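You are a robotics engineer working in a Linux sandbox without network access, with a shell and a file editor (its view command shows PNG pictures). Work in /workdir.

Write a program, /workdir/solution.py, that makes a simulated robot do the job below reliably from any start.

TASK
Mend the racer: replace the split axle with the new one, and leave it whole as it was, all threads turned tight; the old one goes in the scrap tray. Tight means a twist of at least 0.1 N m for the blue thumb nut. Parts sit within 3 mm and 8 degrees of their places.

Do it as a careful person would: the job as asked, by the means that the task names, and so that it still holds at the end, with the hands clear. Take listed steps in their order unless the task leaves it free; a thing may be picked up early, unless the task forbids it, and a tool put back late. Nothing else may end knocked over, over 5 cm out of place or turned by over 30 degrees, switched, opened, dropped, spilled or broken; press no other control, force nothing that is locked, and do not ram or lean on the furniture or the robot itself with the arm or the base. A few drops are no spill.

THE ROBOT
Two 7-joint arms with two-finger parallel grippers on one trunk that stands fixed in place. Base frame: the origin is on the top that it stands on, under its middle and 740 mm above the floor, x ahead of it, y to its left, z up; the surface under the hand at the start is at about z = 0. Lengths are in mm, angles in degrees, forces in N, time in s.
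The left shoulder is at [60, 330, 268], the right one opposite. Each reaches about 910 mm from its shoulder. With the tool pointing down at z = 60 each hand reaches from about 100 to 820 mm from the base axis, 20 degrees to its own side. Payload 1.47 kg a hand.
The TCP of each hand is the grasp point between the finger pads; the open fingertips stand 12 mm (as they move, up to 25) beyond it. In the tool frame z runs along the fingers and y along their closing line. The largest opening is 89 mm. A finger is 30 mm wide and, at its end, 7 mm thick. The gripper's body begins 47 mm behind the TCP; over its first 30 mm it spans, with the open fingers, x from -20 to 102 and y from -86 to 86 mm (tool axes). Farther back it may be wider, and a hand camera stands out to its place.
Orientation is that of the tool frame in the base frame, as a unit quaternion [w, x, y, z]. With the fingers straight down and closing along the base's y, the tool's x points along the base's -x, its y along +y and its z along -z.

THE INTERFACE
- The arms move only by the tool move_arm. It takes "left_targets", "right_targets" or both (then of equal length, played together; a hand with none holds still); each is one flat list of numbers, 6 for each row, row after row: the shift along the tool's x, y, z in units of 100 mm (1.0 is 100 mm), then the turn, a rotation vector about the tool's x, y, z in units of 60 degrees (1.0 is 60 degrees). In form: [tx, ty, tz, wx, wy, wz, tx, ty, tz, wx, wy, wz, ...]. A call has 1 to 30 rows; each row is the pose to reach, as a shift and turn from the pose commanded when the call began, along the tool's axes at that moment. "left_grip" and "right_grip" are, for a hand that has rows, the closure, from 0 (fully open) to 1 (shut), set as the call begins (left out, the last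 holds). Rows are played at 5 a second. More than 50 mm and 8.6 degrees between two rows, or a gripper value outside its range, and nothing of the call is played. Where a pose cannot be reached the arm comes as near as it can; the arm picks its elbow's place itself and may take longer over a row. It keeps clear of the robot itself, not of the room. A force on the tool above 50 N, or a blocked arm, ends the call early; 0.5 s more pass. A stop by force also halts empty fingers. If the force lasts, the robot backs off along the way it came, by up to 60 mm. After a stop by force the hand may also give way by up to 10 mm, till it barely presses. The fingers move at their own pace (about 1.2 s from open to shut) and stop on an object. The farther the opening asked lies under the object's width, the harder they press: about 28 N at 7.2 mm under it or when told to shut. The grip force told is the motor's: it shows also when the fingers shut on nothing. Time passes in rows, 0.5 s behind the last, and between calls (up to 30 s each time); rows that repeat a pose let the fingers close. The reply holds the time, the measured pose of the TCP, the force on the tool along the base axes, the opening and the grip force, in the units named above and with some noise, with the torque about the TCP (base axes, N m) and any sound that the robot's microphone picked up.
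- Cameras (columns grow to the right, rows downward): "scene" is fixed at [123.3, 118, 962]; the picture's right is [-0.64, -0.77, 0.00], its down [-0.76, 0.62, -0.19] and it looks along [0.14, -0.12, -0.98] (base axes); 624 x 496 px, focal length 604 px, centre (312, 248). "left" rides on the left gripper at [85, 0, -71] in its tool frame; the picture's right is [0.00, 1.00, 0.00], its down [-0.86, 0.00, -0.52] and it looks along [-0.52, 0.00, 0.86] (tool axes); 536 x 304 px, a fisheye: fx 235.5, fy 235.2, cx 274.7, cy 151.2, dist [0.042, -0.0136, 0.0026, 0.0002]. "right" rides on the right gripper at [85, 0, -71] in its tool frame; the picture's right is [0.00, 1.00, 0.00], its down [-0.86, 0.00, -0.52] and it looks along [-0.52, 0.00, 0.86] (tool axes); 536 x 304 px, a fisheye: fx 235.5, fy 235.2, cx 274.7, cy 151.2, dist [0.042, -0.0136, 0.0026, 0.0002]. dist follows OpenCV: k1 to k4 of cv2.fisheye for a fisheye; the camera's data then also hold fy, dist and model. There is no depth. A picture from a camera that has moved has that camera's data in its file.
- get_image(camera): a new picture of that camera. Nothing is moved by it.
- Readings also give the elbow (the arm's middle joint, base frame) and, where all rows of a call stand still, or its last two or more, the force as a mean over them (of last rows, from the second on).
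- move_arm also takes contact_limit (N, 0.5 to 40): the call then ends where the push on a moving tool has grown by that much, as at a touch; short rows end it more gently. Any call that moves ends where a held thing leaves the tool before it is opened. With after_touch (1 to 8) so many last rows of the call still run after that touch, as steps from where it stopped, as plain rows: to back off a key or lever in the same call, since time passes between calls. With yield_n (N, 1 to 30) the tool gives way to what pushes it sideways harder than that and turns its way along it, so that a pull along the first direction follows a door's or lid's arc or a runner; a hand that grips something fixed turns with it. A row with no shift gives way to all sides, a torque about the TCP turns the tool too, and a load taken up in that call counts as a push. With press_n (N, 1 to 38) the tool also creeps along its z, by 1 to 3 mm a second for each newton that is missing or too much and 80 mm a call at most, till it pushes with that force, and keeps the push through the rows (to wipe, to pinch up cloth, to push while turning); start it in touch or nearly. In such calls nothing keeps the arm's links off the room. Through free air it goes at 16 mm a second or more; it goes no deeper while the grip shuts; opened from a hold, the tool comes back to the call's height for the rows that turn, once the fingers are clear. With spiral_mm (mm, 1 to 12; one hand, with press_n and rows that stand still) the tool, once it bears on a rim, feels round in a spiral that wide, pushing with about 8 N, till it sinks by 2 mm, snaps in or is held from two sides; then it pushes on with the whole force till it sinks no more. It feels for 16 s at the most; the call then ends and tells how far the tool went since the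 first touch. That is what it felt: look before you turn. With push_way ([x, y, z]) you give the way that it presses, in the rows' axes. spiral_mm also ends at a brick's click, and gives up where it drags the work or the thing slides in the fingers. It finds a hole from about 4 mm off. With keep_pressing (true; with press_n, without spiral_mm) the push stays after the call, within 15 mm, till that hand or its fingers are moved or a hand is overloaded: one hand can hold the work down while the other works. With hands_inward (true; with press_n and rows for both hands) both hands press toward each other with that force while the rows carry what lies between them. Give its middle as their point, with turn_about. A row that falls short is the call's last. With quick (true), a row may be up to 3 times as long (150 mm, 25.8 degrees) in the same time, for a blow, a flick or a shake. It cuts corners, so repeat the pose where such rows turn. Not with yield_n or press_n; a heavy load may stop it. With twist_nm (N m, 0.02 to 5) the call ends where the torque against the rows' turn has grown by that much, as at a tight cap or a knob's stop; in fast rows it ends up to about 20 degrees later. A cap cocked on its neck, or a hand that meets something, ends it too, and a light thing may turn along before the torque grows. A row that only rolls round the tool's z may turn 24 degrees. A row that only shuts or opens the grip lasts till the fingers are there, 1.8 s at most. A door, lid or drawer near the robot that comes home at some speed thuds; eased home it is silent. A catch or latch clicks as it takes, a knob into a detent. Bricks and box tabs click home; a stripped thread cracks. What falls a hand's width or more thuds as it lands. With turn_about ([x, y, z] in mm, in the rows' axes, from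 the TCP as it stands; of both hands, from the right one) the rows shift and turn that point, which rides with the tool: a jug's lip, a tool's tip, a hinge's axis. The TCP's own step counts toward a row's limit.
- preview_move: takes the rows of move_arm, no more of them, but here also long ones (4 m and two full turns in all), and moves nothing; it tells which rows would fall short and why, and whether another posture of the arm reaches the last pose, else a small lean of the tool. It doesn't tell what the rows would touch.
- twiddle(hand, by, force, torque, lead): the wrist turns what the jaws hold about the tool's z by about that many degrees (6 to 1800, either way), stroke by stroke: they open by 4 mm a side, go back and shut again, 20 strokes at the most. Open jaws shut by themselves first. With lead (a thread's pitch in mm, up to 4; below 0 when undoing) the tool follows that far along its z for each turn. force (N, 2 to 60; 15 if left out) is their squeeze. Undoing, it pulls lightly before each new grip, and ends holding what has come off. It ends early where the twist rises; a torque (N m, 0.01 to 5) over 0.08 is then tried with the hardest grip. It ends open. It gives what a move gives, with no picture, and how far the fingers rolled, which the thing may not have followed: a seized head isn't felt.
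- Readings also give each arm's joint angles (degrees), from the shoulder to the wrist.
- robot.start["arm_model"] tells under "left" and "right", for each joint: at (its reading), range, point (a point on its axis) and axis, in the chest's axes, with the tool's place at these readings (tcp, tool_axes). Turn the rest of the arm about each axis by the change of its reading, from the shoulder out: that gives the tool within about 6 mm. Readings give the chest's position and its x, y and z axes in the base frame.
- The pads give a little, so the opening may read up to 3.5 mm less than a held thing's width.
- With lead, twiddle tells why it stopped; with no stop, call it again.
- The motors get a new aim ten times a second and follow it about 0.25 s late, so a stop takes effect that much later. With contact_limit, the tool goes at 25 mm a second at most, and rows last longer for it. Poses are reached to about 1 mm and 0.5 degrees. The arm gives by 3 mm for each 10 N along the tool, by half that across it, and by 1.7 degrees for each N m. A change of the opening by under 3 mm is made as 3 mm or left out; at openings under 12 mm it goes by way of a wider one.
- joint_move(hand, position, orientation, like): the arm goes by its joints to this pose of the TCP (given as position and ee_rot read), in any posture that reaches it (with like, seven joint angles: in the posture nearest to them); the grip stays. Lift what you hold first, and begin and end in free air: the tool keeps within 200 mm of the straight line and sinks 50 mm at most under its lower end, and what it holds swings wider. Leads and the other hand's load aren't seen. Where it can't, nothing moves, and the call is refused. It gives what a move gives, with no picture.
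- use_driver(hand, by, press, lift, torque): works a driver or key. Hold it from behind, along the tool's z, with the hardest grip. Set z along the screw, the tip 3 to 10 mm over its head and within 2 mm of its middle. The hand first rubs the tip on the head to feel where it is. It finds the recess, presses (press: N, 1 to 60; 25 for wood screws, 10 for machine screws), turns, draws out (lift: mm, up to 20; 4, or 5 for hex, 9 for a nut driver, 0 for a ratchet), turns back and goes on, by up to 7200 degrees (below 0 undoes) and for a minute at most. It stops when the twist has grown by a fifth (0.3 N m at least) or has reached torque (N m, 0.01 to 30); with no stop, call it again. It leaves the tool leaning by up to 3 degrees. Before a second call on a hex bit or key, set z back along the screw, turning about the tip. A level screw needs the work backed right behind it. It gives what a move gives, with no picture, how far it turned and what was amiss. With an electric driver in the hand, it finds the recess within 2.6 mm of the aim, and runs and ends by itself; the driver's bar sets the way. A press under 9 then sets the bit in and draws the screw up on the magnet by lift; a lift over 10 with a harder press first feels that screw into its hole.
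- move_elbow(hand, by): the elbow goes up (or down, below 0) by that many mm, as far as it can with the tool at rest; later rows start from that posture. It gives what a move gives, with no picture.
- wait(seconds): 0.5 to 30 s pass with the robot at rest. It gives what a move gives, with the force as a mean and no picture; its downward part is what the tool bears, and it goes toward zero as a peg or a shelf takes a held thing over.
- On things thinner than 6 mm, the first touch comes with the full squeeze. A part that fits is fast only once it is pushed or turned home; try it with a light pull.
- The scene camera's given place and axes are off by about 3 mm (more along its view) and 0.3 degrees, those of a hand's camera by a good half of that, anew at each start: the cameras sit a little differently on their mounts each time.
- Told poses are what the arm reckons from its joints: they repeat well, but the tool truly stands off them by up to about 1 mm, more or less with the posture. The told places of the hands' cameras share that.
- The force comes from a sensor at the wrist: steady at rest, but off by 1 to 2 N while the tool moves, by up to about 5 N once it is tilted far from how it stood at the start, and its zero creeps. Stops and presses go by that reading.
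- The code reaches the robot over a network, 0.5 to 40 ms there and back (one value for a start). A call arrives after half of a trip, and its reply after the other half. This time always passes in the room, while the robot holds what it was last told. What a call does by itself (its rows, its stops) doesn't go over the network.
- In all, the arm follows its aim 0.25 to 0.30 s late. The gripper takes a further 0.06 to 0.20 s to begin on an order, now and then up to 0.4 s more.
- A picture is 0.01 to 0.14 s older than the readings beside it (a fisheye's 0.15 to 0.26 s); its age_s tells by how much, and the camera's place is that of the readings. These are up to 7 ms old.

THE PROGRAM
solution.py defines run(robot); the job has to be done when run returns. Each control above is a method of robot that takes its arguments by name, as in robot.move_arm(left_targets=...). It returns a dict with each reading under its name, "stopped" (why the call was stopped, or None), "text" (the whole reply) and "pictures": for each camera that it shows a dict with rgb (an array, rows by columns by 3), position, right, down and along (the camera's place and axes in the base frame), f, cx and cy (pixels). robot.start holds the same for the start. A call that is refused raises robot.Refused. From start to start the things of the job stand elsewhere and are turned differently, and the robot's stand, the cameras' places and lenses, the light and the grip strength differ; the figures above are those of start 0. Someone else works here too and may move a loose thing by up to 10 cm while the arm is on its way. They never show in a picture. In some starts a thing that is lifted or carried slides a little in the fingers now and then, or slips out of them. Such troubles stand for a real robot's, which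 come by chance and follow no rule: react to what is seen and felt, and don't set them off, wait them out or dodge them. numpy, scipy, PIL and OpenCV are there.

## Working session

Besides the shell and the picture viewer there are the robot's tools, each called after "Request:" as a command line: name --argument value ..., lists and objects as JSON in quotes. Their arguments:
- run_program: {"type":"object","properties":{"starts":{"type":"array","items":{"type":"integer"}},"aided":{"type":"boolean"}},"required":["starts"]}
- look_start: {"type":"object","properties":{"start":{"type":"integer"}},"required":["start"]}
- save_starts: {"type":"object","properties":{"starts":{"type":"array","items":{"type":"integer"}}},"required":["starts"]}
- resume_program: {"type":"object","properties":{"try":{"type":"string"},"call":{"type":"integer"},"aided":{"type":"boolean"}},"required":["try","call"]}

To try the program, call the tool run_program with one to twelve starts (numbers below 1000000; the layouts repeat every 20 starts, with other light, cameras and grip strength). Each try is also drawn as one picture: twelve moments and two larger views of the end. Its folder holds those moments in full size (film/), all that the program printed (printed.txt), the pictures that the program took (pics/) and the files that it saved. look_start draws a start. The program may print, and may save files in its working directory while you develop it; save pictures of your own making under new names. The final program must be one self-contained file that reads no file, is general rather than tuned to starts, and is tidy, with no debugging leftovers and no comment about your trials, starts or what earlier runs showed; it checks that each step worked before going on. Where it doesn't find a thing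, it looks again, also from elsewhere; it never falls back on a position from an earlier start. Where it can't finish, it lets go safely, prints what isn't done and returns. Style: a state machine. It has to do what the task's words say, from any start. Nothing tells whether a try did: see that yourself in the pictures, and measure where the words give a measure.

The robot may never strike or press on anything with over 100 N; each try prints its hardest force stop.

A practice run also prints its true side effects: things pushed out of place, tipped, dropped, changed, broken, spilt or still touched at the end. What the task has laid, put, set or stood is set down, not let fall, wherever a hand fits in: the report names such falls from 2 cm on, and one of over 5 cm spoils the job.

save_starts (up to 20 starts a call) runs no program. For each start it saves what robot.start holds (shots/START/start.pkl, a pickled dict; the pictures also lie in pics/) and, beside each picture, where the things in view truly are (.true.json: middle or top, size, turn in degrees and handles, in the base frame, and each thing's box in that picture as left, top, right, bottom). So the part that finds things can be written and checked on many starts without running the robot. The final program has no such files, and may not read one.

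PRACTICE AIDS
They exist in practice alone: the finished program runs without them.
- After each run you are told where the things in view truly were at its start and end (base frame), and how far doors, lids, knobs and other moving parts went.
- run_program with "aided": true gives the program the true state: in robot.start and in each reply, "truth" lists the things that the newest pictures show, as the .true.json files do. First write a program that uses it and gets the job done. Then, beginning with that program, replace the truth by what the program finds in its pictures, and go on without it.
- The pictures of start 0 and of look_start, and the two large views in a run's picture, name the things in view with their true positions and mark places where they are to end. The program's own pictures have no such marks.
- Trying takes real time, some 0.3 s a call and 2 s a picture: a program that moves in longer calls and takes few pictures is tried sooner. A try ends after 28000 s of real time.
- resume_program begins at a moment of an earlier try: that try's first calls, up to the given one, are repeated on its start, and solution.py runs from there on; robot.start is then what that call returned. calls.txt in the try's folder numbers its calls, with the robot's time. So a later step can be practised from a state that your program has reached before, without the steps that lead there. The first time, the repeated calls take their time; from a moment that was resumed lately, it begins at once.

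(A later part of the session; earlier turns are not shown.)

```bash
            self.spots[part] = self.free_spot(part)
        return self.inspect

    def inspect(self):
        """Measure the racer anew, and see that each part on it is in its place."""
        T = self.racer.pose
        self.place_racer(T)
        if self.arm.joints[0] < 10 or tilt(self.arm.tool) < 150:
            self.arm.go(at_height(self.arm.tool, 250))
            self.arm.repose(T @ upright(-5, 0, 250, 90), POSTURE)
        shots = [self.look_from(T @ upright(x, 0, HOVER, yaw)) for x, yaw in ((-5, 90), (-40, 0))]
        T, agreement, _ = fit(shots, self.racer.shape, T, others=self.solids_but(self.racer))
        if agreement < 0.3:
            self.racer.pose = None
            raise Trouble('the racer is not where it was')
        self.place_racer(T)
        for part in self.parts:
            if part.place == 'racer':
                part.pose, agreement, _ = fit(shots, part.shape, part.pose, part.spread(ON_RACER), self.solids_but(part), reaches=(8, 5, 3, 2))
                if agreement < 0.55 or not self.is_home(part):
                    part.place = None
                    self.find(part)
            if part in self.nuts and (part.place != 'racer' or self.height_on_stud(part) > 2.5):
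                self.loose_nuts.add(part)
        return self.choose

    def choose(self):
        """Take off all that covers the lowest missing part, clear the split axle away, and then fit that part."""
        order = [self.new_axle] + self.covers[::-1]
        missing = [part for part in order if part.place != 'racer' or part in self.loose_nuts]
        above = order[order.index(missing[0]) + 1:] if missing else []
        moves = [(part, 'board') for part in above[::-1] if part.place != 'board']
        moves += [(self.old_axle, 'tray')] * (self.old_axle.place != 'tray') + [(part, 'racer') for part in missing]
        if not moves:
            return self.finish
        self.part, self.goal = moves[0]
        self.attempts[moves[0]] += 1
        self.troubles = 0
        return self.grasp if self.attempts[moves[0]] <= ATTEMPTS else self.give_up

    def grasp(self):
        """Come down over the part, close the fingers, and see that they have it."""
        arm, part = self.arm, self.part
        if part.place == 'racer':
            self.hold = part.holds[0]
            grip = flat(*part.pose[:3, 3], heading(self.racer.pose if part.axis else part.pose)) @ self.hold.tool
            in_hand = inverse(self.hold.tool)
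        else:
            self.find(part)
            if part.place == 'racer':
                return self.inspect
            grip, self.hold, in_hand = self.best_grip(part, part.pose)
        self.failed_grips.append(grip)
        arm.fingers(self.hold.open)
        self.travel(grip @ pose((0, 0, -32)), rest=2)
        self.unloaded = arm.force[2]
        if not arm.move(grip, step=5, contact_limit=5):
            raise Trouble(f'the fingers met something on their way to the {part.name}')
        arm.settle(grip)
        arm.fingers(self.hold.shut)
        if not arm.has(self.hold):
            raise Trouble(f'the fingers missed the {part.name}')
        self.in_hand = in_hand
        if part in self.nuts and part.place == 'racer':
            return self.screw_down if self.goal == 'racer' else self.unscrew
        return self.lift

    def unscrew(self):
        """Turn the nut off, stroke by stroke, till a light pull finds it free."""
        nut = self.part
        self.loose_nuts.add(nut)
        for _ in range(16):
            self.regrip(WRIST)
            if not self.turn_nut(-WRIST - self.arm.joints[6]):
                raise Trouble(f'turning the {nut.name} was stopped')
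            if self.height_on_stud(nut) > THREAD - 0.7 and self.comes_free(3):
                return self.lift
        raise Trouble(f'the {nut.name} does not come off')

    def lift(self):
        """Lift the part clear of where it sat, and see how it lies in the fingers if it is to be fitted."""
        part = self.part
        fit_next = self.goal == 'racer' and self.is_held_true()
        if fit_next:
            self.first_seen, pixels = self.see_in_hand(self.in_hand)
            fit_next = pixels < 6
        if not self.comes_free(6):
            self.let_go()
            raise Trouble(f'the {part.name} sticks')
        self.failed_grips.clear()
        part.place = None
        self.place_racer(self.racer.pose)
        return self.seat if fit_next else self.scrap if self.goal == 'tray' else self.lay_aside

    def lay_aside(self):
        """Set the part down on a free spot of the board."""
        part = self.part
        self.spots[part] = self.free_spot(part)
        self.set_down(self.spots[part], 'board')
        self.find(part)
        return self.inspect

    def scrap(self):
        """Set the split axle down in the tray."""
        self.find(self.tray)
        self.set_down(flat(*self.tray.pose[:2, 3], self.part.rest + 4, heading(self.tray.pose)), 'tray')
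        self.find(self.part)
        return self.inspect

    def seat(self):
        """Lower the part into its place by touch, feeling round about if it catches."""
        arm, part = self.arm, self.part
        is_nut = part in self.nuts
        homes = [self.racer.pose @ part.home @ flat(0, 0, 0, yaw) for yaw in range(0, 360, part.period or 15)]
        home = min(homes, key=lambda T: abs(arm.wrist_at(T @ inverse(self.in_hand)) + WRIST * is_nut))
        self.travel(shifted(home @ inverse(self.in_hand), UP * (part.entry + 8)), rest=2)
        self.unloaded = arm.force[2]
        self.follow_slide()
        seated = shifted(home @ inverse(self.in_hand), UP * THREAD * is_nut)
        over = part.entry + 3 - THREAD * is_nut
        for dx, dy in PECKS:
            arm.settle(shifted(seated, (dx, dy, over)))
            arm.move(shifted(seated, (dx, dy, -5)), step=1, contact_limit=part.push)
            if not arm.has(self.hold):
                raise Trouble(f'the {part.name} left the fingers')
            if arm.tool[2, 3] < seated[2, 3] + (2 if is_nut else 6) or not self.comes_free(4):
                part.place = 'racer'
                if is_nut:
                    part.pose = shifted(home, UP * THREAD)
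                    return self.screw_down
                self.let_go()
                return self.inspect
            arm.go(at_height(arm.tool, seated[2, 3] + over), step=4)
        raise Trouble(f'the {part.name} does not go into its place')

    def screw_down(self):
        """Run the nut down till the twist rises, then tighten it."""
        arm, nut = self.arm, self.part
        for _ in range(24):
            if arm.joints[6] > WRIST - 30:
                self.regrip(-WRIST)
            runs_free = self.turn_nut(WRIST - arm.joints[6], rate=12, twist_nm=0.07) and arm.twist < 0.07
            if not runs_free and self.tighten():
                self.loose_nuts.discard(nut)
                self.let_go()
                return self.inspect
        raise Trouble(f'the {nut.name} does not take on its thread')

    def recover(self):
        """Lay aside what the hand still carries; else get it free, and look for a part that it lost."""
        arm, part = self.arm, self.part
        arm.read(self.robot.wait(seconds=1.0))
        if self.in_hand is not None and part.place is None:
            part.pose = arm.tool @ self.in_hand
            if arm.has(self.hold):
                return self.lay_aside
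        self.in_hand = None
        arm.fingers(min(arm.opening + 20, OPEN))
        arm.go(arm.tool @ pose((0, 0, -30)), step=15)
        arm.go(at_height(arm.tool, max(arm.tool[2, 3], ALOFT)))
        if self.racer.pose is None:
            return self.make_room
        if part is None:
            return self.survey
        if part.place != 'racer':
            self.find(part)
        return self.inspect

    def finish(self):
        self.arm.rise(150, step=30)
        print('The racer has its new axle and is whole again, its nuts are tight, and the split axle is in the scrap tray.')

    def give_up(self):
        """Let go safely, and tell what is left undone."""
        undone = [f'the {part.name} is not on the racer' for part in [self.new_axle] + self.covers if part.place != 'racer']
        undone += [f'the {nut.name} is not tight' for nut in self.loose_nuts]
        undone += ['the split axle is not in the scrap tray'] * (self.old_axle.place != 'tray')
        print('Not done:', '; '.join(undone) or 'the last check of the racer')
        if self.in_hand is not None and self.arm.has(self.hold) and self.part.place is None:
            self.arm.move(at_height(self.arm.tool, 20), step=2, contact_limit=3)
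        self.arm.fingers(min(self.arm.opening + 15, OPEN))
        self.arm.move(at_height(self.arm.tool, 250))


def run(robot):
    Job(robot).run()
E
python - <<'E'
import sys; sys.path.insert(0,'/workdir/dev')
from sub import sub
h='/workdir/dev/hook.py'
s=open(h).read()
s=s.replace("getattr(p, 'mounted', None)","getattr(p, 'place', None)").replace("undone={p.name: v for p, v in job.undone.items()}, ","")
s=s.replace("pickle.dump({k: v for k, v in self.__dict__.items() if k not in ('robot', 'arm', 'idle_arm')} and _dump(self)","pickle.dump(_dump(self)")
s=s.replace("            if 'truth' in r and name","            if name == 'preview_move': _log('    preview', len(kw.get('right_targets', [])) // 6, r['text'][:200].replace('\\n', ' '))\n            if 'truth' in r and name")
s=s.replace("def run(robot):",'''_hunt = hunt
def hunt(shots, part, *a):
    _G['quiet'] = True; T, ag = _hunt(shots, part, *a); _G['quiet'] = False
    key = 'nut' if 'nut' in part.name else part.name; c = apply(T, middle(part.shape))
    tr = sorted([t for t in (_G['truth'] or []) if key in t['name'] and 'centre' in t], key=lambda t: np.linalg.norm(c - t['centre']))[:1]
    _log('    HUNT', part.name, [s.n for s in shots], c.round(1).tolist(), f'h{heading(T):.0f} t{tilt(T):.0f} agree {ag:.2f}', 'true', [(t['centre'], t['yaw'], t['tilt']) for t in tr])
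    return T, ag
_easiest = Job.easiest
def _e(self, options, others):
    b = _easiest(self, options, others); T = b[0]
    if _G['state'] != 'x': _log('    EASY', T[:3, 3].round().tolist(), f'lean {180 - tilt(T):.0f} z{T[:3, 2].round(2).tolist()} w{b[1].width} room {clearance(placed(T, hand_shape(b[1].open)), others):.1f} wrist {self.arm.wrist_at(T):.0f}')
    return b
Job.easiest = _e
_play = Arm.play
def _p(self, rows, rest=0, opening=None, **o):
    job = _G['job']; rnd = _G['rnd']
    if opening is not None and job.hold is not None and opening == job.hold.shut: _G['drop'] = None
    if job.in_hand is not None and job.part.place is None and _G['state'] in ('lay_aside', 'scrap', 'seat') and not o and opening is None:
        if _G.get('drop') is None:
            n = _G['drops'][job.part.name, job.goal]
            _G['drop'] = _G['t'] + rnd.uniform(0.3, 5.0) if rnd.random() < DROP * (n < 1) else 1e9
        k = max(int((_G['drop'] - _G['t']) / 0.2), 0)
        if k < len(rows):
            _G['drop'] = 1e9; _G['drops'][job.part.name, job.goal] += 1
            P = [np.eye(4)] + [pose(r[:3], r[3:]) for r in rows]
            if k: _play(self, rows[:k])
            _log('DROP', job.part.name, job.goal, (self.tool[:3, 3] - job.racer.pose[:3, 3]).round().tolist())
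            _play(self, [(*T[:3, 3], *turn_of(T)) for T in (inverse(P[k]) @ Q for Q in P[k + 1:k + 4])], 1, min(job.hold.width + 8, OPEN))
            _play(self, [np.zeros(6)], 0, job.hold.shut)
            return False
    return _play(self, rows, rest, opening, **o)
Arm.play = _p
def run(robot):
    _G['rnd'] = np.random.default_rng(int(robot.start['pictures']['right']['rgb'].sum()) + SEED); _G['drops'] = Counter()''')
s=s.replace("    _log('    fit', names[0]","    if not _G.get('quiet'): _log('    fit', names[0]")
s=s.replace("def print(*a): builtins.print(_G['t'], *a); _log('PRINT', *a)","def print(*a):\n    _log('PRINT', *a)\n    if a[0].startswith(('Not', 'The')): builtins.print(_G['t'], str(a)[:60])")
s=s.replace("SAVE = True;","DROP = 0.0; SEED = 0\nSAVE = True;")
open(h,'w').write(s)
E
./build.sh dev; python -m pyflakes solution.py 2>/dev/null | head
```

```text
1418 solution.py
```

```bash
cd /workdir && ls && wc -l src/* && cat src/a_*.py src/b_*.py src/c_*.py
```

```text
__pycache__
build.sh
dev
pics
runs
shots
solution.py
src
src_014
start0
   80 src/a_head.py
   78 src/b_solids.py
  115 src/c_parts.py
  196 src/d_vision.py
  155 src/e_search.py
  117 src/f_arm.py
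  584 src/g_job.py
 1325 total
"""Mend the toy racer: take it apart, swap the split axle for the new one, and build it up again.

The program is a state machine (class Job). Parts are located by fitting solid models to the hand
camera's pictures, and seated by touch. Lengths are in mm, angles in degrees, poses are 4 x 4 matrices.
"""
from collections import Counter

import cv2
import numpy as np
from scipy.optimize import nnls
from scipy.spatial import ConvexHull
from scipy.spatial.transform import Rotation

UP = np.array([0.0, 0.0, 1.0])


# ---------------------------------------------------------------------------------------------- poses

def pose(shift=(0, 0, 0), turn=(0, 0, 0)):
    """A pose from a shift and a rotation vector."""
    T = np.eye(4)
    T[:3, :3] = Rotation.from_rotvec(np.asarray(turn, float), degrees=True).as_matrix()
    T[:3, 3] = shift
    return T


def flat(x, y, z, yaw=0.0):
    return pose((x, y, z), (0, 0, yaw))


def inverse(T):
    return np.linalg.inv(T)


def apply(T, points):
    return np.asarray(points, float) @ T[:3, :3].T + T[:3, 3]


def turn_of(T):
    return Rotation.from_matrix(T[:3, :3]).as_rotvec(degrees=True)


def shifted(T, shift):
    """The pose moved along the base axes."""
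    return pose(shift) @ T


def at_height(T, z):
    return shifted(T, (0, 0, z - T[2, 3]))


def heading(T):
    return np.degrees(np.arctan2(T[1, 0], T[0, 0]))


def tilt(T):
    """The angle between the pose's z and straight up."""
    return np.degrees(np.arccos(np.clip(T[2, 2], -1, 1)))


def spun(T, axis, direction):
    """The pose turned about its own y (axis 1) or z (2) till the next axis points most nearly along the direction."""
    local = np.roll(direction @ T[:3, :3], -axis)
    return T @ pose(turn=np.eye(3)[axis] * np.degrees(np.arctan2(local[2], local[1])))


def wrap(angle, period=360.0):
    return (angle + period / 2) % period - period / 2


def gap(A, B):
    """Distance and angle between two poses."""
    return np.linalg.norm(A[:3, 3] - B[:3, 3]), np.linalg.norm(turn_of(inverse(A) @ B))


def apart(A, B):
    """Distance between two poses as seen from above."""
    return np.linalg.norm(A[:2, 3] - B[:2, 3])


# --------------------------------------------------------------------------------------------- shapes
# A shape is a list of convex solids (colour, corner points). x points to the racer's nose, z up.

def prism(profile, ys):
    """An outline in (x, z), drawn out between two values of y."""
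    return np.array([(x, y, z) for x, z in profile for y in ys], float)


def box(xs, ys, zs):
    return prism([(x, z) for x in xs for z in zs], ys)


def lathe(rings, x=0.0, sides=20):
    """A solid round an upright axis, from (radius, z) rings."""
    a = np.arange(sides) * 2 * np.pi / sides
    return np.vstack([np.c_[x + r * np.cos(a), r * np.sin(a), np.full(sides, z)] for r, z in rings])


def roller(rings):
    """A solid round the y axis, from (radius, y) rings."""
    return lathe(rings)[:, [0, 2, 1]]


def both_sides(colour, points):
    return [(colour, points), (colour, points * (1, -1, 1))]


def placed(T, shape):
    return [(colour, apply(T, points)) for colour, points in shape]


def corners(shape):
    return np.vstack([points for _, points in shape])


def middle(shape):
    return (corners(shape).min(0) + corners(shape).max(0)) / 2


def rise_over(shape, others):
    """How far a shape must rise to pass well over the others."""
    own, other = (np.array([(solid.min(0), solid.max(0)) for _, solid in solids]) for solids in (shape, others))
    low, high = own[:, None, 0], own[:, None, 1]
    above = np.all((low < other[:, 1] + 15)[..., :2] & (high > other[:, 0] - 15)[..., :2], axis=2)
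    return np.max(other[:, 1, 2] + 10 - low[..., 2], where=above, initial=-np.inf)


def clearance(shape, others, enough=10.0):
    """The least distance between two shapes, as far as it is less than enough."""
    for _, first in shape:
        low, high = first.min(0), first.max(0)
        for _, second in others:
            if np.all(second.min(0) < high + enough) and np.all(second.max(0) > low - enough):
                sums = np.repeat(1e3 * np.eye(2), (len(first), len(second)), axis=1)
                system = np.vstack([np.vstack([first - low, low - second]).T, sums])
                enough = min(enough, nnls(system, np.array([0, 0, 0, 1e3, 1e3]), maxiter=1000)[1])
    return enough


def fingertip(opening):
    """How far the fingertips stand beyond the TCP; the fingers swing on 55 mm links."""
    return np.sqrt(55.0 ** 2 - (opening / 2 - 9.0) ** 2) - 29.7


def finger_shape(opening):
    """The fingers and their links in the tool frame, a little oversize."""
    y, z = opening / 2, fingertip(opening)
    blade = np.vstack([box((-16, 16), (y - 1, y + 8), (z + 1,)), box((-17, 17), (y - 1, y + 15), (z - 45,))])
    link = np.vstack([box((-17, 17), (y + 3, y + 28), (z - 36,)), box((-17, 17), (max(y - 5, 0), y + 62), (z - 72,))])
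    return both_sides('hidden', blade) + both_sides('hidden', link)


def hand_shape(opening):
    return finger_shape(opening) + [('hidden', box((-20, 102), (-86, 86), (-77, -47))),
                                    ('hidden', box((-50, 110), (-70, 70), (-170, -77))),
                                    ('hidden', box((-70, 70), (-70, 70), (-300, -170)))]


# ---------------------------------------------------------------------------------------------- the kit
# Body, wing and chassis are drawn as they stand in the racer, whose origin is on the table under its middle.

BOARD = 8.0     # top of the repair board
PITCH = 1.25    # of the studs' thread
OPEN = 89.0     # the fingers' largest opening


def axle_shape(inner, outer):
    tyre = roller([(15.4, inner), (17.8, inner + 2), (17.8, outer - 2), (15.4, outer)])
    return [('white', roller([(1.8, -inner), (1.8, inner)])), *both_sides('dark', tyre),
            *both_sides('yellow', roller([(12, outer - 1), (12, outer + 0.2)]))]


NUT = [('blue', lathe([(12.6, -7), (12.6, 7)]))]
AXLE = axle_shape(20.2, 37.7)
BODY = [('white', box((96, 112.3), (-26.8, 26.8), (38, 41))),
        ('green', prism([(50, 38), (103.4, 39), (103.4, 41.6), (50, 56)], (-13, 13))),
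        ('green', box((-85, 50.4), (-17.2, 17.2), (38, 56))),
        *both_sides('green', prism([(-37.7, 38), (25.8, 38), (25.8, 50.8), (-10, 50.8), (-37.7, 44.4)], (17, 27))),
        *both_sides('green', box((-85, -34.4), (13, 17.2), (56, 59.5))),
        ('dark', lathe([(12.5, 56), (12.5, 57)], -4)),
        ('red', lathe([(7.2, 57.3), (8.3, 61.5), (7.2, 65.6), (4.8, 68.3), (1.4, 69.7)], -4))]
WING = [('white', box((-78, -31.8), (-11.8, 11.8), (56, 61))),
        ('white', box((-79, -71), (-11.8, 11.8), (56, 64))),
        ('white', box((-100.3, -76.5), (-25.3, 25.3), (61, 63.3))),
        *both_sides('red', box((-101.2, -74.8), (25.3, 28), (54.2, 70)))]
CHASSIS = [('dark', box((-85, 85), (-18, 18), (18, 24))),
           *both_sides('dark', box((-84.5, 84.5), (12.7, 18), (18, 37))),
           ('dark', lathe([(4, 22), (4, 64), (2, 66)], 34)),
           ('dark', lathe([(4, 22), (4, 69), (2, 71)], -44)),
           *placed(pose((58.4, 0, 28.5)), axle_shape(19.8, 31.8)),
           *both_sides('hidden', box((-35, 35), (18, 28), (8, 25)))]
TRAY = [('red', box((-59, 59), (-64, 64), (8, 12))),
        *both_sides('red', box((-59, 59), (61, 64), (8, 38))),
        ('red', box((56, 59), (-64, 64), (8, 38))), ('red', box((-59, -56), (-64, 64), (8, 38)))]


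class Thing:
    """Something on the table: its shape about its own origin, and where it was last seen."""

    def __init__(self, name, shape, period=360, axis=None):
        self.name, self.shape = name, shape
        self.period = period    # the turn about the upright after which it looks the same (0: any)
        self.axis = axis        # the one of its axes about which it is round
        self.rest = 0.0         # height of its origin when it lies on the board
        self.pose = None

    @property
    def radius(self):
        return np.linalg.norm(corners(self.shape)[:, :2], axis=1).max()

    def solids(self):
        return [] if self.pose is None else placed(self.pose, self.shape)

    def lying(self, T):
        """The thing flat on the board, under the pose."""
        return flat(*T[:2, 3], self.rest, heading(T))

    def spread(self, spreads):
        """The spreads of shift and turn, without the turn that leaves a round thing as it is."""
        return np.array(spreads) * [1, 1, 1, *(axis != self.axis for axis in range(3))]

    def is_near(self, A, B, distance, angle):
        """Whether the thing lies much the same at two poses."""
        shift, turn = gap(A, B)
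        if self.axis is not None:
            turn = np.degrees(np.arccos(min(abs(A[:3, self.axis] @ B[:3, self.axis]), 1)))
        return shift < distance and turn < angle


class Hold:
    """A way to hold a part: the fingers close along the frame's y, and the TCP stands at a depth over its origin."""

    def __init__(self, width, depth, shift=(0, 0, 0), turn=(0, 0, 0), squeeze=10):
        self.width = width                              # between the pads
        self.open = min(width + 17, OPEN)               # the opening to come down with
        self.shut = width - squeeze                     # the opening asked for to hold it
        self.frame = pose(shift, turn)
        self.tool = pose((0, 0, depth), (180, 0, 0))


class Part(Thing):
    """A part of the racer. The first of its holds is the one by which it is taken out and put in."""

    def __init__(self, name, shape, home, holds, entry, push=3, **symmetry):
        super().__init__(name, shape, **symmetry)
        self.home = pose(home)      # its pose in the racer
        self.holds = holds
        self.entry = entry          # how far above its home it first meets the racer
        self.push = push            # the force that it may take to seat it
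        self.rest = BOARD - corners(shape)[:, 2].min()
        self.place = 'racer'        # or 'board' or 'tray' where it was set down; None in the hand or astray


def make_nut(name, home):
    holds = [Hold(25.3, 20.8, turn=(0, 0, yaw)) for yaw in range(0, 180, 30)]
    return Part(name, NUT, home, holds, entry=10, period=0, axis=2)


def make_axle(name, squeeze):
    holds = [Hold(75.4, 10, squeeze=squeeze)] + [Hold(35.6, 17, (0, y, 0), (0, 0, 90)) for y in (-29, 29)]
    return Part(name, AXLE, (-62, 0, 28.5), holds, entry=13, push=8, period=180, axis=1)


def make_body():
    holds = [Hold(53.8, 16), Hold(18, 20, (35, 0, 1), (90, 0, 0))]
    return Part('body', placed(pose((5, 0, -46)), BODY), (-5, 0, 46), holds, entry=32)


def make_wing():
    holds = [Hold(56.2, 16.5)] + [Hold(15.8, 17, (0, y, 0), (90, 0, 0)) for y in (-26, 26)]
    return Part('wing', placed(pose((88, 0, -62)), WING), (-88, 0, 62), holds, entry=15)
```

```bash
cd /workdir && cat src/d_*.py src/e_*.py
```

```text
# --------------------------------------------------------------------------------------------- vision

BOARD_RGB = np.array([146.0, 123.0, 95.0], np.float32)
COLOURS = ['green', 'blue', 'red', 'dark', 'white', 'yellow', 'hidden']     # the most telling first
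PLANAR = (6, 6, 0, 0, 0, 6)             # spreads of shift and turn for a thing that lies flat
TUMBLED = (6, 6, 6, 8, 8, 8)            # the same for one that lies anyhow
MOUNT = (3, 3, 3, 0.4, 0.4, 0.4)        # and for the camera on its mount


def ramp(values, low, high):
    return np.clip((values - low) / (high - low), 0, 1)


def sample(image, pixels):
    xy = np.asarray(pixels, np.float32)
    return cv2.remap(image, xy[..., 0], xy[..., 1], cv2.INTER_LINEAR)


def balanced(rgb):
    """The picture with its colour cast and exposure evened out on the brown board."""
    rgb = rgb.astype(np.float32)
    r, g, b = np.moveaxis(rgb, 2, 0)
    board = (r > 60) & (r - b > 0.17 * r) & (r - b < 0.55 * r) & (g - b > 0.3 * (r - b)) & (r > g)
    if board.sum() < 2000:
        return rgb
    return rgb * BOARD_RGB / np.median(rgb[board], axis=0)


def colour_maps(rgb):
    """For each colour of the kit, how well each pixel matches it (0 to 1)."""
    r, g, b = np.moveaxis(cv2.GaussianBlur(rgb, (0, 0), 0.6), 2, 0)
    maps = {'green': ramp((g - np.maximum(r, b)) / (g + 15), 0.05, 0.2),
            'blue': ramp((b - np.maximum(r, g)) / (b + 15), 0.18, 0.33),
            'red': ramp((r - np.maximum(g, b)) / (r + 15), 0.3, 0.48),
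            'yellow': ramp((np.minimum(r, g) - b) / (r + 15), 0.28, 0.42)}
    warm = ramp((r - b) / (r + 15), 0.05, 0.2)
    grey = (1 - warm) * (1 - maps['green']) * (1 - maps['blue'])
    light = ramp((r + g + b) / 3, 65, 115)
    maps.update(white=grey * light, dark=grey * (1 - light), board=warm * (1 - maps['red']) * (1 - maps['yellow']))
    return maps


def told_camera(picture):
    T = pose(picture['position'])
    T[:3, :3] = Rotation.from_matrix(np.c_[picture['right'], picture['down'], picture['along']]).as_matrix()
    return T


class Shot:
    """One picture: its colours, its camera, and the robot's own fingers, which hide a part of it."""

    def __init__(self, picture, camera, fingers=()):
        self.camera, self.fingers = camera, list(fingers)
        self.focal = np.array([picture['f'], picture.get('fy', picture['f'])])
        self.centre = np.array([picture['cx'], picture['cy']]) - 0.5
        self.dist = picture['dist'] if picture.get('model') == 'fisheye' else None
        self.rgb = balanced(picture['rgb'])
        self.maps = colour_maps(self.rgb)
        self.frame = np.zeros(self.rgb.shape[:2], np.float32)
        self.frame[2:-2, 2:-2] = 1
        if self.dist is not None:
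            rows, columns = np.indices(self.frame.shape)
            self.frame[np.hypot(columns - self.centre[0], rows - self.centre[1]) > 1.1 * self.focal[0]] = 0
            self.frame[-20:] = 0

    def pixels(self, points, camera=None):
        q = apply(inverse(self.camera if camera is None else camera), points)
        if self.dist is None:
            return self.centre + self.focal * q[..., :2] / q[..., 2:]
        radius = np.linalg.norm(q[..., :2], axis=-1, keepdims=True) + 1e-9
        angle = np.arctan2(radius, q[..., 2:])
        bent = angle * (1 + sum(k * angle ** (2 * i + 2) for i, k in enumerate(self.dist)))
        return self.centre + self.focal * bent * q[..., :2] / radius

    def cast(self, points, z):
        """Where the lines of sight through the points meet the level plane at z."""
        eye = self.camera[:3, 3]
        return eye[:2] + (points[:, :2] - eye[:2]) * (eye[2] - z) / np.maximum(eye[2] - points[:, 2:], 5.0)

    def first_hits(self, points, solids):
        """For each point, the number of the solid that its line of sight meets first (one more for none)."""
        eye = self.camera[:3, 3]
        depths = [np.full(len(points), 1e6) for _ in range(len(solids) + 1)]
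        for i, (_, solid) in enumerate(solids):
            planes = ConvexHull(solid).equations
            slopes = (points - eye) @ planes[:, :3].T + 1e-12
            crossings = -(planes[:, :3] @ eye + planes[:, 3]) / slopes
            enter = np.where(slopes < 0, crossings, 0).max(axis=1)
            leave = np.where(slopes > 0, crossings, np.inf).min(axis=1)
            depths[i] = np.where(enter < leave, enter, np.inf)
        return np.argmin(depths, axis=0)

    def visible(self, solids=()):
        """The pixels that neither the fingers nor these solids cover."""
        seen = self.frame.copy()
        for _, solid in self.fingers + list(solids):
            cv2.fillConvexPoly(seen, cv2.convexHull(self.pixels(solid).round().astype(np.int32)), 0)
        return seen


def outline(shot, solids, others):
    """Where the solids should show a change of colour: rows of solid, corner, next corner and fraction."""
    z = corners(solids)[:, 2].mean()
    marks, spots, normals = [], [], []
    for i, (colour, solid) in enumerate(solids):
        if colour in ('hidden', 'yellow'):
            continue
        shadow = shot.cast(solid, z)
        ring = cv2.convexHull(shadow.astype(np.float32), returnPoints=False)[:, 0]
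        for a, b in zip(ring, np.roll(ring, -1)):
            along = shadow[b] - shadow[a]
            length = np.linalg.norm(along)
            count = int(length / 2 + 0.6)
            for fraction in (np.arange(count) + 0.5) / max(count, 1):
                marks.append((i, a, b, fraction))
                spots.append((*(shadow[a] + fraction * along), z))
                normals.append((along[1] / length, -along[0] / length, 0))
    scene = solids + list(others) + shot.fingers
    colours = np.array([colour for colour, _ in scene] + [''])
    spots, normals = np.array(spots), np.array(normals)
    inner, outer = shot.first_hits(np.vstack([spots - normals, spots + 1.2 * normals]), scene).reshape(2, -1)
    return [mark for mark, i, o in zip(marks, inner, outer) if i == mark[0] and colours[o] not in (colours[i], 'hidden')]


def match_edges(shot, solids, marks, reach):
    """Seek each outline point across its edge: points, normals, pixels found, and how sure each one is."""
    starts, ends = (np.array([solids[m[0]][1][m[k]] for m in marks]) for k in (1, 2))
    points = starts + np.array([m[3] for m in marks])[:, None] * (ends - starts)
    expected = shot.pixels(points)
    along = shot.pixels(points + 0.01 * (ends - starts)) - expected
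    normals = np.c_[along[:, 1], -along[:, 0]] / np.linalg.norm(along, axis=1, keepdims=True)
    middles = shot.pixels(np.array([solid.mean(0) for _, solid in solids]))[[m[0] for m in marks]]
    normals *= np.sign(np.sum(normals * (expected - middles), axis=1, keepdims=True))

    offsets = np.arange(-reach - 2.5, reach + 2.6, 0.5)
    lines = expected[:, None] + offsets[:, None] * normals[:, None]
    colours = np.array([solids[m[0]][0] for m in marks])
    match = np.zeros(lines.shape[:2], np.float32)
    for colour in set(colours):
        match[colours == colour] = sample(shot.maps[colour], lines[colours == colour])
    kernel = np.r_[np.ones(5), 0, -np.ones(5)][None] / 5
    drop = cv2.filter2D(match, -1, kernel)[:, 5:-5]
    best = np.argmax(drop - 0.15 * (offsets[5:-5] / reach) ** 2, axis=1)
    index = np.arange(len(marks))
    sure = ramp(drop[index, best], 0.15, 0.5)

    window = best[:, None] + np.arange(11)
    rgb = sample(shot.rgb, lines)[index[:, None], window]
    contrast = rgb[:, :1] - rgb[:, -1:]
    inside = np.sum((rgb - rgb[:, -1:]) * contrast, axis=2) / (np.sum(contrast ** 2, axis=2) + 1e-6)
    offset = offsets[best + 5] + 0.5 * np.sum(np.clip(inside, 0, 1) - 0.5, axis=1)
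    in_view = sample(shot.frame, lines)[index[:, None], window].min(axis=1) > 0.9
    found = expected + offset[:, None] * normals
    return points[in_view], normals[in_view], found[in_view], sure[in_view]


def fit(shots, shape, guess, spread=PLANAR, others=(), calibrate=False, reaches=(12, 8, 5, 3, 2)):
    """Move a shape from its guessed pose till its outline lies on the pictures' edges.

    spread tells how far it may shift and turn along its own axes (0: not at all). With calibrate the
    camera's mount is fitted too. Gives the pose, the share of the outline that agrees, and the mount's change.
    """
    spreads = np.r_[spread, MOUNT if calibrate else np.zeros(6)]
    free = np.flatnonzero(spreads)
    x = np.zeros(12)
    cameras = [shot.camera for shot in shots]
    agreement = 0.0

    def misses(x, edges):
        T, mount = guess @ pose(x[:3], x[3:6]), pose(x[6:9], x[9:])
        return np.concatenate([np.sum((shot.pixels(apply(T, own), camera @ mount) - found) * normals, axis=1)
                               for shot, camera, own, normals, found, _ in edges])

    for reach in reaches:
        T = guess @ pose(x[:3], x[3:6])
        solids, edges = placed(T, shape), []
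        for shot, camera in zip(shots, cameras):
            marks = outline(shot, solids, others)
            if marks:
                points, *rest = match_edges(shot, solids, marks, reach)
                edges.append((shot, camera, apply(inverse(T), points), *rest))
        sure = np.concatenate([edge[-1] for edge in edges] + [[]])
        if sure.sum() < 8:
            return guess, 0.0, np.eye(4)
        for _ in range(4):
            miss = misses(x, edges)
            slopes = np.array([(misses(x + 0.05 * np.eye(12)[k], edges) - miss) / 0.05 for k in free]).T
            weights = sure / 3 / (1 + (miss / (0.35 * reach)) ** 2)
            normal = slopes.T @ (slopes * weights[:, None]) + np.diag(spreads[free] ** -2.0)
            x[free] -= np.linalg.solve(normal, slopes.T @ (weights * miss) + x[free] / spreads[free] ** 2)
        agreement = float(np.mean(sure * (np.abs(misses(x, edges)) < 2)))
        for shot, camera in zip(shots, cameras):
            shot.camera = camera @ pose(x[6:9], x[9:])
    return guess @ pose(x[:3], x[3:6]), agreement, pose(x[6:9], x[9:])


class Plan:
    """A shot redrawn as a square plan of the level plane at z."""

    def __init__(self, shot, centre, half, z, step):
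        self.shot, self.z, self.step = shot, z, step
        self.size = 2 * int(half / step) + 1
        self.low = np.asarray(centre, float)[:2] - step * (self.size // 2)

    def place(self, rows, columns):
        return np.stack([self.low[0] + columns * self.step, self.low[1] + rows * self.step, self.z + 0 * rows], axis=-1)

    def view(self, images):
        pixels = self.shot.pixels(self.place(*np.indices((self.size, self.size))))
        return np.dstack([sample(image, pixels) for image in images])

    def cover(self, image, solids, value):
        """Paint the ground under the solids."""
        for _, solid in solids:
            cv2.fillConvexPoly(image, cv2.convexHull(((solid[:, :2] - self.low) / self.step).round().astype(np.int32)), value)
        return image

    def stencil(self, solids, colours):
        """Weights that reward each colour where the solids show it, and punish it right around them."""
        painted = np.zeros((self.size, self.size), np.uint8)
        for colour, solid in sorted(solids, key=lambda item: item[1][:, 2].max()):
            cells = (self.shot.cast(solid, self.z) - self.low) / self.step
            label = colours.index(colour) + 1 if colour in colours else 255
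            cv2.fillConvexPoly(painted, cv2.convexHull((cells * 16).round().astype(np.int32)), label, shift=4)
        layers, total = [], 0.0
        for label in range(1, len(colours) + 1):
            inside = (painted == label).astype(np.float32)
            around = cv2.dilate(inside, np.ones((9, 9), np.uint8)) * (painted == 0)
            weight = np.sqrt(inside.sum())
            layers.append(weight * (inside / max(inside.sum(), 1) - around / max(around.sum(), 1)))
            total += weight
        return np.dstack(layers).astype(np.float32) / np.float32(total)


def search(shot, thing, centre, half, others):
    """Poses at which the thing may lie flat within a square about the centre, the likeliest first."""
    colours = [c for c in COLOURS[:5] if c in dict(thing.shape)][:4]
    step = np.clip(thing.radius / 25, 1.5, 4.0)
    level = thing.rest + corners(thing.shape)[:, 2].mean()
    near = Plan(shot, centre, thing.radius + 10 * step, level, step)
    wide = Plan(shot, centre, thing.radius + 10 * step + half, level, step)
    visible = shot.visible(others)
    image = wide.view([shot.maps[colour] * visible for colour in colours])
    yaws = np.arange(0, max(thing.period, 1), 7.5)
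    stencils = [near.stencil(placed(flat(*centre[:2], thing.rest, yaw), thing.shape), colours) for yaw in yaws]
    scores = np.array([cv2.matchTemplate(image, stencil, cv2.TM_CCORR) for stencil in stencils])
    best, found = scores.max(axis=0), []
    for _ in range(4):
        row, column = np.unravel_index(np.argmax(best), best.shape)
        if best[row, column] < 0.35:
            break
        x, y, _ = wide.place(row + near.size // 2, column + near.size // 2)
        guess = flat(x, y, thing.rest, yaws[np.argmax(scores[:, row, column])])
        T, agreement, _ = fit([shot], thing.shape, guess, thing.spread(PLANAR), others)
        found.append((best[row, column] + agreement, T))
        cv2.circle(best, (int(column), int(row)), int(thing.radius / step), 0, -1)
    return sorted(found, key=lambda item: -item[0])


def skin(shape, random, count=240):
    """Points spread over the outside of a shape, more densely on its rarer colours: places, normals and colours."""
    hulls = [ConvexHull(solid) for _, solid in shape]
    places, normals, colours = [], [], []
    for (colour, solid), hull in zip(shape, hulls):
        faces = solid[hull.simplices]
        areas = np.linalg.norm(np.cross(faces[:, 1] - faces[:, 0], faces[:, 2] - faces[:, 0]), axis=1)
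        picks = random.choice(len(faces), int(hull.area / 4), p=areas / areas.sum())
        points = np.einsum('ij,ijk->ik', random.dirichlet((1, 1, 1), len(picks)), faces[picks])
        outward = hull.equations[picks, :3]
        probes = np.c_[points + 0.5 * outward, np.ones(len(picks))]
        bare = np.all([(probes @ other.equations.T).max(axis=1) > 0 for other in hulls], axis=0)
        places.append(points[bare])
        normals.append(outward[bare])
        colours += [COLOURS.index(colour)] * bare.sum()
    odds = np.bincount(colours)[colours] ** -0.6
    picks = random.choice(len(colours), count, replace=False, p=odds / odds.sum())
    return np.vstack(places)[picks], np.vstack(normals)[picks], np.array(colours)[picks]


class Evidence:
    """For each colour and pixel of a shot, how much it speaks for or against a thing of that colour besides the others."""

    def __init__(self, shot, others):
        self.shot = shot
        labels = np.full(shot.frame.shape, 255, np.uint8)
        for colour, solid in sorted(others, key=lambda item: item[1][:, 2].max()):
            cv2.fillConvexPoly(labels, cv2.convexHull(shot.pixels(solid).round().astype(np.int32)), COLOURS.index(colour))
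        visible = shot.visible()
        seen = np.array([shot.maps[colour] for colour in COLOURS[:-1]])
        known = np.array([cv2.dilate(np.float32(labels == i), np.ones((3, 3))) for i in range(len(seen))])
        window = (int(100 * shot.focal[0] / shot.camera[2, 3]),) * 2
        bare_table = cv2.blur(shot.maps['white'] * visible, window) > 0.45 * cv2.blur(visible, window)
        known[COLOURS.index('white'), bare_table] = 1
        as_expected = np.minimum((seen * known).sum(axis=0), 1)
        maps = (seen * (1 - known) - (1 - seen) * (1 - 0.6 * as_expected)) * visible
        self.maps = np.array([cv2.GaussianBlur(image, (0, 0), 1.0) for image in maps])

    def at(self, points, colours):
        columns, rows = np.moveaxis(self.shot.pixels(points).round().astype(int), -1, 0)
        return self.maps[colours, rows.clip(0, self.maps.shape[1] - 1), columns.clip(0, self.maps.shape[2] - 1)]


def hunt(shots, part, centre, half, others):
    """The pose of a part that lies anyhow in a square about the centre, and the share of its outline that agrees.

    Random poses on the patches of its main colour are bred toward a match with the shots; the best ones are fitted.
    """
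    random = np.random.default_rng(0)
    places, normals, colours = skin(part.shape, random)
    places = places - middle(part.shape)
    views = [Evidence(shot, others) for shot in shots]

    def rate(turns, shifts):
        matrices = turns.as_matrix()
        points = places @ matrices.transpose(0, 2, 1) + shifts[:, None]
        scores = 0.03 * np.minimum(points[..., 2].min(axis=1), 0)
        for view in views:
            sight = np.einsum('kij,ki->kj', matrices, view.shot.camera[:3, 3] - shifts)
            facing = np.maximum(sight @ normals.T, 0) / np.linalg.norm(sight, axis=1, keepdims=True)
            scores += 4 * np.mean(facing * view.at(points, colours), axis=1) / len(views)
        return scores

    count, brood, main = 6000, 24, colours.min()
    grid = np.mgrid[-half:half:3, -half:half:3, 6:110:5].reshape(3, -1).T + (*centre[:2], 0)
    odds = np.mean([np.maximum(view.at(grid, main), 0) for view in views], axis=0) ** 6 + 1e-9
    level = Rotation.from_euler('xz', random.integers(0, (4, 360), (count, 2)) * (90, 1), degrees=True)
    turns = Rotation.from_rotvec(random.normal(size=(count, 3)) * random.choice((0, 0.3, 1), (count, 1))) * level
    shifts = grid[random.choice(len(grid), count, p=odds / odds.sum())] - turns.apply(random.choice(places[colours == main], count))
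    scores = rate(turns, shifts)
    arms = 2 * np.sqrt(places.var(axis=0).sum() - places.var(axis=0))
    for size, reach in zip(np.linspace(90, 24, 12).astype(int), np.geomspace(8, 1.5, 12)):
        parents = np.argsort(-scores)[:size].repeat(brood)
        steps = random.normal(0, reach, (len(parents), 6)) * random.integers(0, 2, (len(parents), 6))
        steps[::brood] = 0
        turns, shifts = turns[parents] * Rotation.from_rotvec(steps[:, 3:] / arms), shifts[parents] + steps[:, :3]
        scores = rate(turns, shifts)
        best = np.arange(size) * brood + scores.reshape(size, brood).argmax(axis=1)
        turns, shifts, scores = turns[best], shifts[best], scores[best]

    guesses, found = [], []
    for i in np.argsort(-scores):
        for flip in (0, 180):
            T = pose(shifts[i], turns[i].as_rotvec(degrees=True)) @ pose(turn=(flip, 0, 0)) @ pose(-middle(part.shape))
            if len(guesses) < 6 and not any(part.is_near(T, other, 8, 20) for other in guesses):
                guesses.append(T)
                T, agreement, _ = fit(shots, part.shape, T, part.spread(TUMBLED), others, reaches=(8, 5, 3, 3, 2))
                score = rate(Rotation.from_matrix([T[:3, :3]]), apply(T, [middle(part.shape)]))[0]
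                found.append((score + agreement, T, agreement * (score > 0)))
    return max(found, key=lambda item: item[0])[1:]
```

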